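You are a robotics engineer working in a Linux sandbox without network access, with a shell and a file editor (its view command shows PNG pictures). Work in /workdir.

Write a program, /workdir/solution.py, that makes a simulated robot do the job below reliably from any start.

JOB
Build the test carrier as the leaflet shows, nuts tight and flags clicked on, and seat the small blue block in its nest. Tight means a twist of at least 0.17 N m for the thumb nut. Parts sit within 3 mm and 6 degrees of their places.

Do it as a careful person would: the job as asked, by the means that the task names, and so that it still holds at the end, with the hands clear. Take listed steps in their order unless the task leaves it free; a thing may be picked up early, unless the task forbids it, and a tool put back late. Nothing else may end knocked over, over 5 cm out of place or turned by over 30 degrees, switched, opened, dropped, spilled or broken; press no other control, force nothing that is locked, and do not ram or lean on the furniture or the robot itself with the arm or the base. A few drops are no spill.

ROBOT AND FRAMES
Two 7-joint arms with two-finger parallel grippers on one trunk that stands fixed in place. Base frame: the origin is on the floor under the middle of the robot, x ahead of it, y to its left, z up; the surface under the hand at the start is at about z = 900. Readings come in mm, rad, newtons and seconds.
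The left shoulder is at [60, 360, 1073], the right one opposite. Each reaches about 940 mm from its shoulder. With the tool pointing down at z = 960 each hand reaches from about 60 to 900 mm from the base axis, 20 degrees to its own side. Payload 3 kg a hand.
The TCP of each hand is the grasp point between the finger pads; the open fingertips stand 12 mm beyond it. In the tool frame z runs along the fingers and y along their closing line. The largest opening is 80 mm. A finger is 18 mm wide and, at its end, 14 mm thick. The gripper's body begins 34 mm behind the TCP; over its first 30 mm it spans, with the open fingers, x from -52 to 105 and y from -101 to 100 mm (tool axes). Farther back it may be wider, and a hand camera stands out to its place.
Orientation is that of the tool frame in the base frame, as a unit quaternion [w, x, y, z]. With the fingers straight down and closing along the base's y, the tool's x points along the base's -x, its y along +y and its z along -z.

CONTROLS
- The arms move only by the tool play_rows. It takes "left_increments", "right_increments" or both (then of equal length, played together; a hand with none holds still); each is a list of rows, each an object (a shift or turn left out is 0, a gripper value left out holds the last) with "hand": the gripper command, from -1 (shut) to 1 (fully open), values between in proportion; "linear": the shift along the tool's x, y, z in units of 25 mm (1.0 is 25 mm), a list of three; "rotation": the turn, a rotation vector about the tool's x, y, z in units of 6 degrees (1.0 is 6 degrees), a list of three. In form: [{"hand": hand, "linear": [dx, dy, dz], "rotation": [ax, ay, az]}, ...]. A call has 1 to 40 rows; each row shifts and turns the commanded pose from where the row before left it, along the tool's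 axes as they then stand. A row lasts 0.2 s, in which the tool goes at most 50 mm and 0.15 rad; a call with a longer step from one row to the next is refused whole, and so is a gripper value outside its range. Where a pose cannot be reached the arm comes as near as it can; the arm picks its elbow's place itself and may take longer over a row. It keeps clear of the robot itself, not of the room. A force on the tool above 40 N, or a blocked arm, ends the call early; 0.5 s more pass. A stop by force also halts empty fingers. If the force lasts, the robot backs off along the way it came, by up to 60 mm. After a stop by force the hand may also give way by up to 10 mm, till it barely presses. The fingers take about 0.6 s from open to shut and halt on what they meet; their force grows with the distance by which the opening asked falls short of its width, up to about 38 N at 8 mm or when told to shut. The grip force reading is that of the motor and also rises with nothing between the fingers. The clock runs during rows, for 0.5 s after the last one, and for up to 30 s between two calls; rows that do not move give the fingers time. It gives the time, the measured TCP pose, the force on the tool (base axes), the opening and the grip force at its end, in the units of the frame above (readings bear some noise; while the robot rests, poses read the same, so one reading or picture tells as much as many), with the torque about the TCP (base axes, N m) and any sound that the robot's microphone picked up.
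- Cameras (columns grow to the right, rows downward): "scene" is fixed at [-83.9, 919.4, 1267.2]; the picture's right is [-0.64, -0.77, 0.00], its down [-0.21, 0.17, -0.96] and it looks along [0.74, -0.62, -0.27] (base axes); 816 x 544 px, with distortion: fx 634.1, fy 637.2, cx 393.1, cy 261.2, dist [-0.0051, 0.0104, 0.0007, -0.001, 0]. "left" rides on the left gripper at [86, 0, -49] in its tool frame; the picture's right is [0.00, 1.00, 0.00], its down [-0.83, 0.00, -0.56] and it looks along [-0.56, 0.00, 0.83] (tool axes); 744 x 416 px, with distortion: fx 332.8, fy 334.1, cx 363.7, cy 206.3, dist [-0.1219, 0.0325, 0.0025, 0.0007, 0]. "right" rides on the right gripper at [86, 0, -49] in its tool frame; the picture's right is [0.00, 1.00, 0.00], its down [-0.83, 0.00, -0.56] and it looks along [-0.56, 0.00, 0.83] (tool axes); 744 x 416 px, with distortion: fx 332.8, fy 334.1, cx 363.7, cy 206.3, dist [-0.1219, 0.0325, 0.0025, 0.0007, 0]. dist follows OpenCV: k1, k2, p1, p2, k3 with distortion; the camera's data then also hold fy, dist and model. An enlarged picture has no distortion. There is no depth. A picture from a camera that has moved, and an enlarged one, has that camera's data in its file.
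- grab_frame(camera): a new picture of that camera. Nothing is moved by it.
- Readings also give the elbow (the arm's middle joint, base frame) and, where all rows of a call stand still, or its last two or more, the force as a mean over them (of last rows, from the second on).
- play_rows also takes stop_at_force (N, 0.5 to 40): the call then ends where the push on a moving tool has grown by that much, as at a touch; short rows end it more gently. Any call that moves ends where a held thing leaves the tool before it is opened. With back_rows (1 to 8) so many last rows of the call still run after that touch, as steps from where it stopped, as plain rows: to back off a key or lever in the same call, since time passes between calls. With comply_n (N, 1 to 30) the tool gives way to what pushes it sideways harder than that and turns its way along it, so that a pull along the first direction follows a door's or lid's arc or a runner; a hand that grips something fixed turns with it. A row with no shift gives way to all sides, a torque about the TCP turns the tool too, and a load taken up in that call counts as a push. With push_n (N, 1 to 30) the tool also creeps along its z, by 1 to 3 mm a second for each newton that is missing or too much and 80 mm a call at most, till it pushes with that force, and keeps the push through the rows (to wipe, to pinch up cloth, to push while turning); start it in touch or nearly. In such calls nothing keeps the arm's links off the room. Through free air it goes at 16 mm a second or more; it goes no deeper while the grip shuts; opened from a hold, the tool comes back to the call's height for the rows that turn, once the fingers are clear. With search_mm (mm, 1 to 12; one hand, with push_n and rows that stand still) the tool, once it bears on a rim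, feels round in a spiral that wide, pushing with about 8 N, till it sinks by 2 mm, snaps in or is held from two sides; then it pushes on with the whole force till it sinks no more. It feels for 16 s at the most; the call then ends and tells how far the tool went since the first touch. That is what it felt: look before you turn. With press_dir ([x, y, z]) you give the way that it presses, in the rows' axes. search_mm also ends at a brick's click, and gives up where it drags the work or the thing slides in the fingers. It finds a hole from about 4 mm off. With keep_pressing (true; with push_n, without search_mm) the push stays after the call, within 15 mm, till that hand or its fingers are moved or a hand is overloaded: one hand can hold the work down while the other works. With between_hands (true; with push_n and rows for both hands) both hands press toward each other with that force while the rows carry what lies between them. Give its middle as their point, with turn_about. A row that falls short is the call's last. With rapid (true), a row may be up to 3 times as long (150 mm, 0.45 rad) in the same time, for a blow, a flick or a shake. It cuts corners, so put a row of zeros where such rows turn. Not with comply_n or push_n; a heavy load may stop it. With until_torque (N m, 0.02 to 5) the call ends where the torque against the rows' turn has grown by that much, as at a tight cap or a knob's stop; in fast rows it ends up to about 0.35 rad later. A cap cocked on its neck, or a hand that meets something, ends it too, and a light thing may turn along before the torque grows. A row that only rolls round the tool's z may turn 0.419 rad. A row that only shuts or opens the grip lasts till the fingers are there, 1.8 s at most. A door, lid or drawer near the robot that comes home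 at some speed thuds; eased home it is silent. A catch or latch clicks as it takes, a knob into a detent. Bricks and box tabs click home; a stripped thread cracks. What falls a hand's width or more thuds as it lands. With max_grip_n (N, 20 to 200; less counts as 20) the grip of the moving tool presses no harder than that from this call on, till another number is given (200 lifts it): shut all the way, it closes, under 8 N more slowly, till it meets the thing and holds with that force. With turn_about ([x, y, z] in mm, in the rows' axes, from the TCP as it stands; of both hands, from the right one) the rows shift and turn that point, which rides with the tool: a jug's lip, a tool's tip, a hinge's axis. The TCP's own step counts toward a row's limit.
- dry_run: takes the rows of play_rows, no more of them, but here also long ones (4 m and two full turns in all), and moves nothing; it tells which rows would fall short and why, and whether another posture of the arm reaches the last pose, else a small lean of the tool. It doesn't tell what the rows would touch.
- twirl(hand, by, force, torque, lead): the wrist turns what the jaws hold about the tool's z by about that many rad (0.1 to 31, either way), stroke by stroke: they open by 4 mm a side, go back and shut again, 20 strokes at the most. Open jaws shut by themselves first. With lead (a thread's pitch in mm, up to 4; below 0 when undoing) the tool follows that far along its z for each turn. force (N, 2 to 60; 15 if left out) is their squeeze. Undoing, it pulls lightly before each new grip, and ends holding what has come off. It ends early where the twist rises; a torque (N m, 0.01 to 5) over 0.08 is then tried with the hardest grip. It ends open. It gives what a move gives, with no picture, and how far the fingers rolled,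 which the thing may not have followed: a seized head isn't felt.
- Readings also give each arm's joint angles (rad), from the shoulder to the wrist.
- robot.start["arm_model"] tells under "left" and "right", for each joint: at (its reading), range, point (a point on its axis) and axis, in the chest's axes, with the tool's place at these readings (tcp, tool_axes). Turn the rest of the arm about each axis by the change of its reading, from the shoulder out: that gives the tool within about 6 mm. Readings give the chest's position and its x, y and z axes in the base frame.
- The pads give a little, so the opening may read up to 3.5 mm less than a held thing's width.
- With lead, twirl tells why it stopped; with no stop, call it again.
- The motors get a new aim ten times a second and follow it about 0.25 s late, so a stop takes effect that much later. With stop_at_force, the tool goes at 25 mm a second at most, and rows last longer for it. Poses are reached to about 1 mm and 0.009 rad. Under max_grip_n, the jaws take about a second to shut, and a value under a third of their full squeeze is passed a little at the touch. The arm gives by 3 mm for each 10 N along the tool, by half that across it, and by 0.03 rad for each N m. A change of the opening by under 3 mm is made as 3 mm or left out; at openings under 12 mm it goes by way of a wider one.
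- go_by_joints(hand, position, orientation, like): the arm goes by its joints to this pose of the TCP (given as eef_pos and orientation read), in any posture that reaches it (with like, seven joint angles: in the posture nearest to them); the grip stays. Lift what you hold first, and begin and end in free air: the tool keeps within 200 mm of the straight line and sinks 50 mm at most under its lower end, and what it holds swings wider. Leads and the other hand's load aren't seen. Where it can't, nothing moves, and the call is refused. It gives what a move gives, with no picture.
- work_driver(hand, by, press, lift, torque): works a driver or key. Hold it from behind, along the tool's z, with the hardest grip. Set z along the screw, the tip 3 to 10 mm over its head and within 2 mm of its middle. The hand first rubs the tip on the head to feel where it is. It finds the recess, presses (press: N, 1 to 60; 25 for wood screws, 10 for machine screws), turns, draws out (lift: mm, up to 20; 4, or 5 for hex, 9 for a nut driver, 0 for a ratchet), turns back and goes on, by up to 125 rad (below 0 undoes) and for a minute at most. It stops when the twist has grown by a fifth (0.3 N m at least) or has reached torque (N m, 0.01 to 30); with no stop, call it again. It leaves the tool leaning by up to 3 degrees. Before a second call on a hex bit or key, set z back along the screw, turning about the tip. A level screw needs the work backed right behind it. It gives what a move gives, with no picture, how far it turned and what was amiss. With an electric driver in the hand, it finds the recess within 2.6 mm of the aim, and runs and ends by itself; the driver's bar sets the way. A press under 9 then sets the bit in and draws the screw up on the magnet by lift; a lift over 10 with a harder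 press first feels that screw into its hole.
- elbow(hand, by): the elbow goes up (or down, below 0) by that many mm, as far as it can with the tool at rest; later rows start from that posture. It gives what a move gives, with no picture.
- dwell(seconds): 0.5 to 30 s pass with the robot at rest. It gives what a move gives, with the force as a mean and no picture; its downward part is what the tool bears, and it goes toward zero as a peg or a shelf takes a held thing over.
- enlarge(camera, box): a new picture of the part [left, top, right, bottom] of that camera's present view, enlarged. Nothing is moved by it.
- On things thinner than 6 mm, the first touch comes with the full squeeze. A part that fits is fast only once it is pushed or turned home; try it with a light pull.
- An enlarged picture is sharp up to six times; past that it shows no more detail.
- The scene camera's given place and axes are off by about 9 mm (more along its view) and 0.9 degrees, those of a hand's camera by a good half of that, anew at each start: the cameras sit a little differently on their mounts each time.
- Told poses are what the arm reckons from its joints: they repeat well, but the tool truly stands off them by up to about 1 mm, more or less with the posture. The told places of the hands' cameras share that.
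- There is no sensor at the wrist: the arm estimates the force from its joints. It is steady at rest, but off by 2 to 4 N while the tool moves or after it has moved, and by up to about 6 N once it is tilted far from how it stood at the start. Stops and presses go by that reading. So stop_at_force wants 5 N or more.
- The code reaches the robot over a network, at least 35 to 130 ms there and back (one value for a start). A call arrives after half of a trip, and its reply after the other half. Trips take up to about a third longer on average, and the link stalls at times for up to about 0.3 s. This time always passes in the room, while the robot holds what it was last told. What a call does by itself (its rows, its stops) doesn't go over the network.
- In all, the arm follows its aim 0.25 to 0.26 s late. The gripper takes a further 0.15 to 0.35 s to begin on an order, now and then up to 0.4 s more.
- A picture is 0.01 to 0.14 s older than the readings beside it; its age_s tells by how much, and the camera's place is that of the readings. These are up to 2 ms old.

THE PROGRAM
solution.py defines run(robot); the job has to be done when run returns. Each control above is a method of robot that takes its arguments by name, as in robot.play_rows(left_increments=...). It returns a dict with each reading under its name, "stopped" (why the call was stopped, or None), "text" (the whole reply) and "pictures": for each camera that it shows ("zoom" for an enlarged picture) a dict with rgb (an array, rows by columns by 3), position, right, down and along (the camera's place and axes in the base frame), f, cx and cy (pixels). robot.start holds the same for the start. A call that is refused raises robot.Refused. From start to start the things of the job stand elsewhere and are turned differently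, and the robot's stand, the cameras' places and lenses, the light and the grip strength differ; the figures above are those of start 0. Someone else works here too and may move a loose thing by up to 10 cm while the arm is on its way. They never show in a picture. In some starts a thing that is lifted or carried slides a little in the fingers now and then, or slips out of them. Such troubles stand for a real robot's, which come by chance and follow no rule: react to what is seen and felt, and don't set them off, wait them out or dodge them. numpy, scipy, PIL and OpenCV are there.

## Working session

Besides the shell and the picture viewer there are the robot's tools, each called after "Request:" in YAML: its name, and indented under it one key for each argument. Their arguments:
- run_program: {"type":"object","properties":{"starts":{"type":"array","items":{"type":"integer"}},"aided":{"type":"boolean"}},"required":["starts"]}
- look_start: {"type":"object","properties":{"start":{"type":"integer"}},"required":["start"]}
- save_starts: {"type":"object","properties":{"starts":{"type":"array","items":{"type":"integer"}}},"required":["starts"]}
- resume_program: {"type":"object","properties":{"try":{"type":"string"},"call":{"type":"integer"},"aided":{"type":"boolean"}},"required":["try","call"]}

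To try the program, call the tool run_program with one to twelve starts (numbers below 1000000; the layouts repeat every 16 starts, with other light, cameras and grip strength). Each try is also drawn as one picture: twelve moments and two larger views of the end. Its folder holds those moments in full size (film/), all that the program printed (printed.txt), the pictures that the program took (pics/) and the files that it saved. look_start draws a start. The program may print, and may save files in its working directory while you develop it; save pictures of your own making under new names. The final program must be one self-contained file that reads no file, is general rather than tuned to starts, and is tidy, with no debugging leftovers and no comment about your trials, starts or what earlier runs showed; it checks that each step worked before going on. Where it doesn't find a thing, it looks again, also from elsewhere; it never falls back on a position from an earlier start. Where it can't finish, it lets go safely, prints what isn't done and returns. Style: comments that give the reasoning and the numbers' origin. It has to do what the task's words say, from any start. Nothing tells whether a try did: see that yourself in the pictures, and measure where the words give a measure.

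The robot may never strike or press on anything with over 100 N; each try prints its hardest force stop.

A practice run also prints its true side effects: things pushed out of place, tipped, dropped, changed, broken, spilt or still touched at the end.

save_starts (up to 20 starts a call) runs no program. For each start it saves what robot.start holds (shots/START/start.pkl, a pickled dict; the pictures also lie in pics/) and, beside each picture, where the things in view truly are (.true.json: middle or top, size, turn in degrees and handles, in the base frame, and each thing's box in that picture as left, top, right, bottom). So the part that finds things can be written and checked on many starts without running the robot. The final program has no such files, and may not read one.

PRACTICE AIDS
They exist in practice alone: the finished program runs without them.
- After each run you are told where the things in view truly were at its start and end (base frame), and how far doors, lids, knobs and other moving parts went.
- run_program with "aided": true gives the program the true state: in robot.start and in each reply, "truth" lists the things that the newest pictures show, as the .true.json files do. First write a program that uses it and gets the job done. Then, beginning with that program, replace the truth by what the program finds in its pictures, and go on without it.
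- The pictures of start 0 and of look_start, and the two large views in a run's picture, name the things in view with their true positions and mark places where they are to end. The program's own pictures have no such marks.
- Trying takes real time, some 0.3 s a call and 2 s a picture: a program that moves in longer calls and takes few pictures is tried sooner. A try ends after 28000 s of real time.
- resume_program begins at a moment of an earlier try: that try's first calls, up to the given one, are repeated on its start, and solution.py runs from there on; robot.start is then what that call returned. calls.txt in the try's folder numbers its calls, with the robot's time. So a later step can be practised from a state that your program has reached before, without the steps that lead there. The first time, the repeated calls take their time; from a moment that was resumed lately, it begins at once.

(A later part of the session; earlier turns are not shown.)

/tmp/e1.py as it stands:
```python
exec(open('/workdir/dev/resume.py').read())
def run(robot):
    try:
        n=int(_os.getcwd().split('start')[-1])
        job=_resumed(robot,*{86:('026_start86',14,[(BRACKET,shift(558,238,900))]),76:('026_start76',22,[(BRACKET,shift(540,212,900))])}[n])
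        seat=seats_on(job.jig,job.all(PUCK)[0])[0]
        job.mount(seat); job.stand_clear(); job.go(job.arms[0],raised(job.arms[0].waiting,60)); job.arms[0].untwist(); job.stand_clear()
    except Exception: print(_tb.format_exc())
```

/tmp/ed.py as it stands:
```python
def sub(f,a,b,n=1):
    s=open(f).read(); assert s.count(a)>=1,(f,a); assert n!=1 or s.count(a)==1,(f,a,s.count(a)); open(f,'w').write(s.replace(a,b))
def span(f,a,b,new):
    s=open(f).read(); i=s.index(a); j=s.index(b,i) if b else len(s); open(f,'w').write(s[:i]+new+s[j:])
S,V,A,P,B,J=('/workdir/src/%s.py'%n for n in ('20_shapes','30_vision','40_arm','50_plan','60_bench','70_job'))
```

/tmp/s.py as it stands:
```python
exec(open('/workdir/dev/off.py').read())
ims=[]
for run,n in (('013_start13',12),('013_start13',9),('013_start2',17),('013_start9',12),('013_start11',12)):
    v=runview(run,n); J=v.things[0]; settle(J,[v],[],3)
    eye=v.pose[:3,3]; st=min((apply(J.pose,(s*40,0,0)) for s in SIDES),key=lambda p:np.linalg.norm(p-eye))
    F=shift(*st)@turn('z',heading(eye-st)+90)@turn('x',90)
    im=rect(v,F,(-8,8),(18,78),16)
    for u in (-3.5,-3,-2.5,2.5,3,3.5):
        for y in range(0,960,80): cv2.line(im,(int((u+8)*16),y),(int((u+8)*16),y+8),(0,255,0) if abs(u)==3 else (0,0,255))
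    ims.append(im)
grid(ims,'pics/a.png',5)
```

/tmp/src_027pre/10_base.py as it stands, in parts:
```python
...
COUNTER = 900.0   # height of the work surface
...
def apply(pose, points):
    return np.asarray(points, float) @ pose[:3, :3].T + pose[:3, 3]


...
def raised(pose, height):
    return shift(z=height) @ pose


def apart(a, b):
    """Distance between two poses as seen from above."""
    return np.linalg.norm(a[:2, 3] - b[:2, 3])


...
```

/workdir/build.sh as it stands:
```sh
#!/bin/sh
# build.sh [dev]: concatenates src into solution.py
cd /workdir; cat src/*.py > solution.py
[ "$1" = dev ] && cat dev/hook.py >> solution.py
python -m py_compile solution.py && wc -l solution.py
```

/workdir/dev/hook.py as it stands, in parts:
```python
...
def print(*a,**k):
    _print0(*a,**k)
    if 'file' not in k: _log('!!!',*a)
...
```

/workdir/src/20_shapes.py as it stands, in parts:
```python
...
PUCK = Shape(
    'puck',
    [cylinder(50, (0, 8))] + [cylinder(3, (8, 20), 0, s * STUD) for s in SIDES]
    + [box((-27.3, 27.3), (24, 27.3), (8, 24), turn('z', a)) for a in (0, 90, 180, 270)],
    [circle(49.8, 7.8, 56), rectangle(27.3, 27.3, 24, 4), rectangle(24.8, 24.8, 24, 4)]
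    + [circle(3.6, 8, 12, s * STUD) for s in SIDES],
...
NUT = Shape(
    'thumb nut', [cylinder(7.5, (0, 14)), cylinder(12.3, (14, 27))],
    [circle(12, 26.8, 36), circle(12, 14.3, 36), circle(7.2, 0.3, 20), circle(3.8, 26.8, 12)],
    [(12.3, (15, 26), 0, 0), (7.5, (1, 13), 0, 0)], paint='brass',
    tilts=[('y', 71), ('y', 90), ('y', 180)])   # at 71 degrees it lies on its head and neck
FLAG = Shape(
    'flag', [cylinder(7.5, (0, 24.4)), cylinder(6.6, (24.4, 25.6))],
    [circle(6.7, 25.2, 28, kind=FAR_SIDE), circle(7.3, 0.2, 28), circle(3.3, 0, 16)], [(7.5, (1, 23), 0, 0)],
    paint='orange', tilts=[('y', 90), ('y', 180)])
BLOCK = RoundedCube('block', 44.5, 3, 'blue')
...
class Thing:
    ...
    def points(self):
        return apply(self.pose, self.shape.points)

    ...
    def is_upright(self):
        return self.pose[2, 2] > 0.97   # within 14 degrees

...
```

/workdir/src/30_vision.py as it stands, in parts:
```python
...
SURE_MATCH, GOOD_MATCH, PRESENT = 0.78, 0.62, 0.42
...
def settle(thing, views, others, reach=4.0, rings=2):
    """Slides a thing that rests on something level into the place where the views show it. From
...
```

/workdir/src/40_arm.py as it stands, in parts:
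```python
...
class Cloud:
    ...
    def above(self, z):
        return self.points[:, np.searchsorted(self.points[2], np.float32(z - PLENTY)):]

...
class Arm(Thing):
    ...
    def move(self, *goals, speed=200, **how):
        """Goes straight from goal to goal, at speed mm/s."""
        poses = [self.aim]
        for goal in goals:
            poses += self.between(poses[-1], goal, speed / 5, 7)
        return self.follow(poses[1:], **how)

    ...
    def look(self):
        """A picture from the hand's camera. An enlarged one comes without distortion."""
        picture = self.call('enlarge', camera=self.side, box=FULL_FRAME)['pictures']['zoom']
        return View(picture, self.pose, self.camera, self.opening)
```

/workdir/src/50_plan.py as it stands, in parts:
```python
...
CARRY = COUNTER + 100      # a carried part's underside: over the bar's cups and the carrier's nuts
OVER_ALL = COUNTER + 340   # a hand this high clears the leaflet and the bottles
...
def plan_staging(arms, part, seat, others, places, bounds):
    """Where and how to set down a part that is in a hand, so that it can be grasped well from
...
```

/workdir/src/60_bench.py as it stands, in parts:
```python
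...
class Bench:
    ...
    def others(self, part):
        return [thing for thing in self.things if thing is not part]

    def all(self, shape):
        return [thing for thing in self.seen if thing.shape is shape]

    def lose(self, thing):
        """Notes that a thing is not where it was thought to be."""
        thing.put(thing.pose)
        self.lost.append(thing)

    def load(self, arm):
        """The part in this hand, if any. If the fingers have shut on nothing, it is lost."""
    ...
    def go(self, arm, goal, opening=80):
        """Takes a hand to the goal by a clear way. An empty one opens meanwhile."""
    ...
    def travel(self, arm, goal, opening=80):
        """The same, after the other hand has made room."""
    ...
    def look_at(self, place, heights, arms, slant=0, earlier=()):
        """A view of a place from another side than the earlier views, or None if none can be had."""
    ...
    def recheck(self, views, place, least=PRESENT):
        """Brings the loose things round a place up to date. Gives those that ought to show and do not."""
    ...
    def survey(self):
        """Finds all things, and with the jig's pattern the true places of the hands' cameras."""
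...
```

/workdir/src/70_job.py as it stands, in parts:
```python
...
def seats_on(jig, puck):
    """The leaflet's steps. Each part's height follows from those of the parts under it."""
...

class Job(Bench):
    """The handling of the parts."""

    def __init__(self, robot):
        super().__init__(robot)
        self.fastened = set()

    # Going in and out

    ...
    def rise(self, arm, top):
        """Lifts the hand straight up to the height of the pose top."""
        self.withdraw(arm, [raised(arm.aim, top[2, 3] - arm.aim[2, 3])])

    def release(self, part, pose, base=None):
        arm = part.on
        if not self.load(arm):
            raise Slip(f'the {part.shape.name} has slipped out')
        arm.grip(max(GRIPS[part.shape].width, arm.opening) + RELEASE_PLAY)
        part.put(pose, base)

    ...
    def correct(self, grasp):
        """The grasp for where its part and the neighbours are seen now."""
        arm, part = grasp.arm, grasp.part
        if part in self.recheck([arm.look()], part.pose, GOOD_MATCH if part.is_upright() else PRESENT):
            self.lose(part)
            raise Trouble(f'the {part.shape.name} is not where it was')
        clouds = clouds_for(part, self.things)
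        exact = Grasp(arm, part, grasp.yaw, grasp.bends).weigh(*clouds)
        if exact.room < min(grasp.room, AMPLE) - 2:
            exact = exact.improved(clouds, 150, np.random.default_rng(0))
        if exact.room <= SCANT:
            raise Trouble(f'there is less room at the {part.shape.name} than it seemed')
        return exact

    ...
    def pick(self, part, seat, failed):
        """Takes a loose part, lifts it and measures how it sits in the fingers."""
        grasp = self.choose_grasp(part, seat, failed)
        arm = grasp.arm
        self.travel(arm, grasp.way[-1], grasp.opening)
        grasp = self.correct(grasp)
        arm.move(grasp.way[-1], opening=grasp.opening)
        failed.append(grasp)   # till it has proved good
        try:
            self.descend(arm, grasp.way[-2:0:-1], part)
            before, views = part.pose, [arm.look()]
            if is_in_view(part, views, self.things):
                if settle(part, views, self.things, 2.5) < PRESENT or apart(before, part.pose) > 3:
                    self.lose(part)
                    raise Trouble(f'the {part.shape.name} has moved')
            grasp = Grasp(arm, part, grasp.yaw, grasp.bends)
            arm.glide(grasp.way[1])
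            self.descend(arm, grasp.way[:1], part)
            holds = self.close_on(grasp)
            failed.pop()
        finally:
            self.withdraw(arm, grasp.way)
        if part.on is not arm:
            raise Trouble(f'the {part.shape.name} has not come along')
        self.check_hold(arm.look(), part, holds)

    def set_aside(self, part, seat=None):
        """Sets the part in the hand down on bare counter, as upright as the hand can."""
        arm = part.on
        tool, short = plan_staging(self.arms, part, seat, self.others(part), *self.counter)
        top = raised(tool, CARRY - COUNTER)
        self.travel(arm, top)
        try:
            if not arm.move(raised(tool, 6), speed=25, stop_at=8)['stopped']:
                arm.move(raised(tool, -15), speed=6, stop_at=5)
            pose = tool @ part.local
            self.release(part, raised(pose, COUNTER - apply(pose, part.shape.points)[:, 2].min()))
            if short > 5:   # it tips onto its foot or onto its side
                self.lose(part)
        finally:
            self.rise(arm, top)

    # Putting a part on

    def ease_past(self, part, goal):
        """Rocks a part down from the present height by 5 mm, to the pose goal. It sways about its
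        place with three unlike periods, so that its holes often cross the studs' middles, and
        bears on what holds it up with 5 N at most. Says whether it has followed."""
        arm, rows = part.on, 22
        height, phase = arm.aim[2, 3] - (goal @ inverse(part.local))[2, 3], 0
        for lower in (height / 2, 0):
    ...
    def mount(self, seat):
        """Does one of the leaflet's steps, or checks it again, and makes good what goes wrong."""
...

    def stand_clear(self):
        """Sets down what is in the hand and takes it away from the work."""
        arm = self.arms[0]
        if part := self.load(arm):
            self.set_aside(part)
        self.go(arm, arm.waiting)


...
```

```bash
cd /workdir; f() { sed 's/stopped in row \([0-9]*\) ([a-z]* hand): the force on the tool changed by as much.*/STOP(force) row \1/; s/play_ //; s/  */ /g; s/\[ /[/g; s/ sw [0-9]* ([0-9]*s)//' | cut -c1-230; }; for r in 027_start86 028_start76; do awk '/> drag/{p=1} p{print} /> place/{exit}' runs/$r/log.txt | grep -v "look\|n1[0-9] hand80\|n2[0-9] hand80" | f; done; tail -5 runs/027_start86/log.txt | f
```

```text
> drag bracket [181 real, 82 cpu]
 #7 t142 l n28 hand2 [514.1 235. 1019.1 -28.4 45.2 0.3] F [-1.9, 1.3, -1.3] w 1.2 J [0.2, 0.1, 0.3] 
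 #8 t143 l n3 [515. 234.7 1019. -28.1 44.8 0. ] F [-1.0, 1.5, -1.3] w 1.2 J [0.2, 0.1, 0.3] 
 #9 t147 l n19 stop10 [514.7 234.5 930.3 -28.1 44.8 0. ] F [-0.8, 0.3, -2.3] w 1.2 J [0.2, 0.2, 0.3] 
 #10 t150 l n10 stop5 [515. 234.2 920. -28. 44.8 0. ] F [0.2, 0.6, -1.9] w 1.2 J [0.2, 0.2, 0.3] STOP(force) row 9
 #11 t156 l n27 [434. 231.4 920.1 -24.4 44.8 0. ] F [-1.4, 2.0, 6.9] w 1.0 J [0.3, 0.1, 0.3] 
 #12 t158 l n9 [433.1 232.1 1016.3 -24.7 44.7 -0.1] F [-2.2, 0.9, -1.7] w 1.2 J [0.3, -0.1, 0.3] 
!!! Setback: there is no room to grasp the bracket.
> relocate bracket [225 real, 85 cpu]
> search [225 real, 85 cpu]
 #13 t160 l n6 hand80 [475. 249. 1110.1 -30. 20.2 0.2] F [-0.8, 1.9, -1.1] w 80.0 J [0.2, -0.3, 0.1] 
 recheck v3 jig 0.4; leaflet 0.1; bottles 0.0; bracket rest 0.8;
 found bracket [478.4 235.9 900. 1.7 0. -0. ] truth [([479.0, 236.0, 902.0], 2.0, 0)]
> pick bracket [314 real, 163 cpu]
> choose_grasp bracket [314 real, 163 cpu]
 grasp left yaw 0 bends [-2.4 0. -7.5 0. 0. 0.5 0. ] room 0.6 cost 19.8
 #19 t198 l n10 hand44 [475.7 235.6 1014.1 63.3 -7.4 -0.2] F [0.0, 0.4, -1.4] w 43.9 J [0.1, -0.3, 0.2] 
 recheck v6 jig 0.6; leaflet 1.6; bottles 0.0; bracket rest 1.1; bracket 0.5; ERR [-0.2 -0.4 0.5] yaw -0.1 truetilt 0
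 #21 t200 l n3 hand44 [476.4 235. 1014.2 63.5 -7.4 -0.2] F [0.2, 0.1, -1.6] w 43.9 J [0.1, -0.3, 0.2] 
 #22 t204 l n18 stop10 [476.8 235.1 929.8 63.4 -7.4 -0.2] F [-0.7, 1.7, -1.6] w 43.9 J [0.1, -0.1, 0.2] 
 fit v7 0.99 bracket [479.2 236.2 899.2 1.5 0. 0. ] ERR [0.2 0.2 -0.3] yaw -0.5 truetilt 0;
 #24 t205 l n3 [475.8 235.5 929.9 63.3 -7.8 0.2] F [-0.4, 1.9, -1.4] w 43.9 J [0.1, -0.1, 0.2] 
 #25 t207 l n4 stop10 [476.3 236.2 914.1 63.2 -7.8 0.2] F [-1.3, 1.2, -1.8] w 43.9 J [0.1, -0.1, 0.2] 
 #26 t208 l n7 stop5 [476.4 236. 913.5 63.2 -7.7 0.2] F [-1.2, 1.3, -2.0] w 43.9 J [0.1, -0.1, 0.2] STOP(force) row 5
 #27 t209 l n3 [476.5 236. 913.5 63.2 -7.8 0.2] F [-1.6, 1.2, -1.7] w 43.9 J [0.1, -0.1, 0.2] 
 #28 t211 l n1 hand0 [476.4 236. 913.5 63.2 -7.7 0.2] F [-1.6, 1.5, -1.9] w 27.2 J [0.1, -0.1, 0.2] 
 #29 t216 l n22 stop15 [475.5 236.4 1014.2 63.2 -7.8 0.2] F [-0.4, 0.9, -1.4] w 27.2 J [0.1, -0.3, 0.2] 
 hold v8 0.98 moved [0.15 -0.02 0.04 0.7 0.29 0.34] [478.5 236.4 999.9 1.2 -0. -0.4] ERR [0.5 -0.6 -0.6] yaw -0.8 truetilt 0
> place bracket [357 real, 170 cpu]
> drag bracket [212 real, 74 cpu]
 #8 t211 r n24 hand2 [539.3 211.9 1022. -1.8 -0. 0. ] F [-1.7, 1.7, 2.0] w 2.5 J [0.7, 0.7, 0.3] 
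 #9 t212 r n3 [539.6 211. 1021.5 -1.7 -0. 0.2] F [-2.1, 2.0, 2.1] w 2.5 J [0.7, 0.7, 0.3] 
 #10 t217 r n19 stop10 [539.5 211.1 931.7 -1.7 -0. 0.2] F [-0.8, 1.3, 2.4] w 2.5 J [0.7, 0.8, 0.3] 
 #11 t218 r n10 stop5 [539.4 211.2 930.8 -1.8 -0. 0. ] F [-1.1, 0.2, 3.0] w 2.5 J [0.7, 0.8, 0.3] STOP(force) row 4
 #12 t223 r n20 [479.6 209.2 917.4 -5.8 -0.3 -0.2] F [-0.6, 0.8, 7.1] w 2.5 J [0.7, 0.7, 0.3] 
 #13 t225 r n9 [479.6 209.3 1017.3 -5.9 -0.3 -0.2] F [1.1, 0.9, 1.7] w 2.5 J [0.7, 0.6, 0.3] 
!!! Setback: there is no room to grasp the bracket.
> relocate bracket [251 real, 78 cpu]
> search [251 real, 78 cpu]
 #18 t240 r n40 hand80 [476.4 178.2 1110. -129.1 20.2 0.1] F [-2.6, 1.3, 1.4] w 79.4 J [0.7, 0.4, 0.2] 
 #19 t242 r n3 [472.7 207.3 1109.8 -128.7 20.1 0.2] F [-1.6, 1.8, 0.7] w 79.4 J [0.7, 0.5, 0.2] 
 recheck v3 jig 1.9; leaflet 2.7; bottles 0.0; bracket rest 2.0; washer rail 2.0; washer 1.8; washer 1.8;
 found bracket [506. 210.3 900. 151.6 0. -0. ] truth [([505.0, 211.0, 902.0], -28.0, 0)]
> pick bracket [340 real, 151 cpu]
> choose_grasp bracket [340 real, 151 cpu]
 grasp right yaw 180 bends [-43.9 1.1 -8.1 0. 0. 0. 0. ] room 0.6 cost 30.7
 #21 t274 r n7 hand43 [466.8 231.4 1014.3 -128.1 -8. 0.1] F [-1.6, 0.9, 2.4] w 42.5 J [1.0, 0.6, 0.1] 
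 recheck v6 jig 1.8; leaflet 2.9; bottles 0.0; bracket rest 1.4; washer rail 2.6; washer 1.7; washer 1.1; bracket 1.0; ERR [1.4 0.2 0.5] yaw 0.2 truetilt 0
 #23 t275 r n3 hand43 [466.8 231.3 1014.5 -127.6 -8. 0.2] F [-1.0, 0.7, 2.6] w 42.5 J [1.0, 0.6, 0.1] 
 #24 t280 r n18 stop10 [467.3 232. 930.4 -127.6 -8. 0.2] F [-2.4, 1.0, 2.3] w 42.5 J [1.0, 0.7, 0.1] 
 fit v7 0.98 bracket [506.4 211.2 899.7 152.2 -0. -0. ] ERR [1.4 0.2 0.2] yaw 0.2 truetilt 0;
 #26 t281 r n3 [467.3 232. 930.4 -127. -8. 0.1] F [-1.7, 1.1, 1.5] w 42.5 J [1.0, 0.7, 0.1] 
 #27 t282 r n4 stop10 [466.2 231.8 913.6 -127.1 -8. 0.1] F [-0.4, 1.2, 2.8] w 42.5 J [1.0, 0.7, 0.1] 
 #28 t284 r n7 stop5 [466.2 232.1 913.6 -127.1 -8. 0.1] F [-0.5, 1.7, 3.3] w 42.5 J [1.0, 0.7, 0.1] STOP(force) row 6
 #29 t285 r n3 [466.3 232.1 913.6 -127.1 -8. 0.1] F [-0.8, 1.5, 3.1] w 42.5 J [1.0, 0.7, 0.1] 
 #30 t286 r n1 hand0 [466.6 232. 913.6 -127.2 -8.3 -0. ] F [-1.5, 1.3, 2.4] w 27.3 J [1.0, 0.7, 0.0] 
 #31 t292 r n22 stop15 [466.4 232.1 1014.6 -127.2 -8.2 -0.2] F [-1.3, 0.3, -1.2] w 27.3 J [1.0, 0.6, 0.1] 
 hold v8 0.98 moved [-0.06 0.04 -0.42 -0.12 0.26 0.53] [506.1 211.7 1000.6 152.8 -0.2 -0. ] ERR [0.1 -0.3 -0.9] yaw -0.2 truetilt 0
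> place bracket [377 real, 156 cpu]
 fit v12 0.96 bracket [593.2 76.6 923.5 -105.2 0.2 0.1] ERR [0.2 0.6 -0. ] yaw -0.2 truetilt 0;
 #49 t260 l n24 hand80 [341.6 521.3 1248.9 15.2 0.2 -0.1] F [-0.2, 1.0, -1.0] w 79.6 J [-0.2, -0.7, -0.2] 
 #50 t262 l n4 hand80 [340. 520.2 1309.4 15.3 0.1 -0.1] F [-0.6, 0.3, -0.7] w 79.6 J [-0.2, -0.7, -0.2] 
 #51 t263 l go_by n0 [340. 520. 1309.1 15.2 0.1 -0.1] F [-0.3, 0.9, -0.2] w 79.6 J [-0.5, -0.7, -0.0] 
 #52 t264 l n4 hand80 [340.4 520.4 1250.8 15.3 0.1 -0.1] F [-0.2, 0.4, -1.1] w 79.6 J [-0.5, -0.7, -0.0] 
```

```bash
cd /workdir; export OMP_NUM_THREADS=1 OPENBLAS_NUM_THREADS=1; python - <<'E'
exec(open('/tmp/ed.py').read())
span(J,'    def set_aside(','    # Putting a part on','''    def set_down(self, part, tool):
        """Lowers the part in the hand till it touches, at about this pose of the tool, and lets go."""
        arm, top = part.on, part.on.aim
        try:
            if not arm.move(raised(tool, 6), speed=25, stop_at=8)['stopped']:
                arm.move(raised(tool, -15), speed=6, stop_at=5)
            pose = tool @ part.local
            self.release(part, raised(pose, COUNTER - apply(pose, part.shape.points)[:, 2].min()))
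        finally:
            self.rise(arm, top)

    def set_aside(self, part, seat=None):
        """Sets the part in the hand down on bare counter, as upright as the hand can."""
        tool, short = plan_staging(self.arms, part, seat, self.others(part), *self.counter)
        self.travel(part.on, raised(tool, CARRY - COUNTER))
        self.set_down(part, tool)
        if short > 5:   # it tips onto its foot or onto its side
            self.lose(part)

''')
sub(J,'''        self.fastened = set()
''','''        self.fastened, self.undone = set(), 'all steps'
''')
span(J,'    def stand_clear(',None,'''    def work_through(self, seats):
        for number, seat in enumerate(seats):
            self.undone = ', '.join(later.shape.name for later in seats[number:])
            self.mount(seat)

    def build(self):
        self.survey()
        puck, = self.all(PUCK)
        seats = seats_on(self.jig, puck)
        self.work_through(seats)
        # A last look at all that shows from above.
        self.look_at(raised(puck.pose, 25), (CARRY + 90, OVER_ALL), list(self.arms))
        self.work_through([seat for seat in seats if seat.shape in (NUT, FLAG, BLOCK)])

    def stand_clear(self):
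        """Sets down what is in the hand, if need be right where it is, and takes the hand away."""
        arm = self.arms[0]
        if part := self.load(arm):
            with contextlib.suppress(Trouble):
                self.set_aside(part)
        if part := self.load(arm):
            self.set_down(part, raised(arm.aim, COUNTER - part.points()[:, 2].min()))
        self.go(arm, arm.waiting)


def run(robot):
    job = Job(robot)
    try:
        job.build()
        print('The carrier is built, its nuts are tight, its flags clicked on, and the block is in its nest.')
    except Trouble as trouble:
        print(f'Stopped: {trouble}. Not done: {job.undone}.')
    try:
        job.stand_clear()
    except Trouble as trouble:
        print(f'The hand is not clear of the work: {trouble}.')
''')
# the descent's look: an upright part has to match well
sub(J,'''                if settle(part, views, self.things, 2.5) < PRESENT or apart(before, part.pose) > 3:''','''                if settle(part, views, self.things, 2.5) < least_match(part) or apart(before, part.pose) > 3:''')
sub(J,"self.recheck([arm.look()], part.pose, GOOD_MATCH if part.is_upright() else PRESENT)","self.recheck([arm.look()], part.pose, least_match(part))")
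sub(J,'''class Job(Bench):''','''def least_match(part):
    """How well a part has to match before it is grasped. A fallen one's tilt is known less well."""
    return GOOD_MATCH if part.is_upright() else PRESENT


class Job(Bench):''')
E
./build.sh dev; rm -rf /tmp/src_029; cp -r src /tmp/src_029
```

```text
2140 solution.py
```

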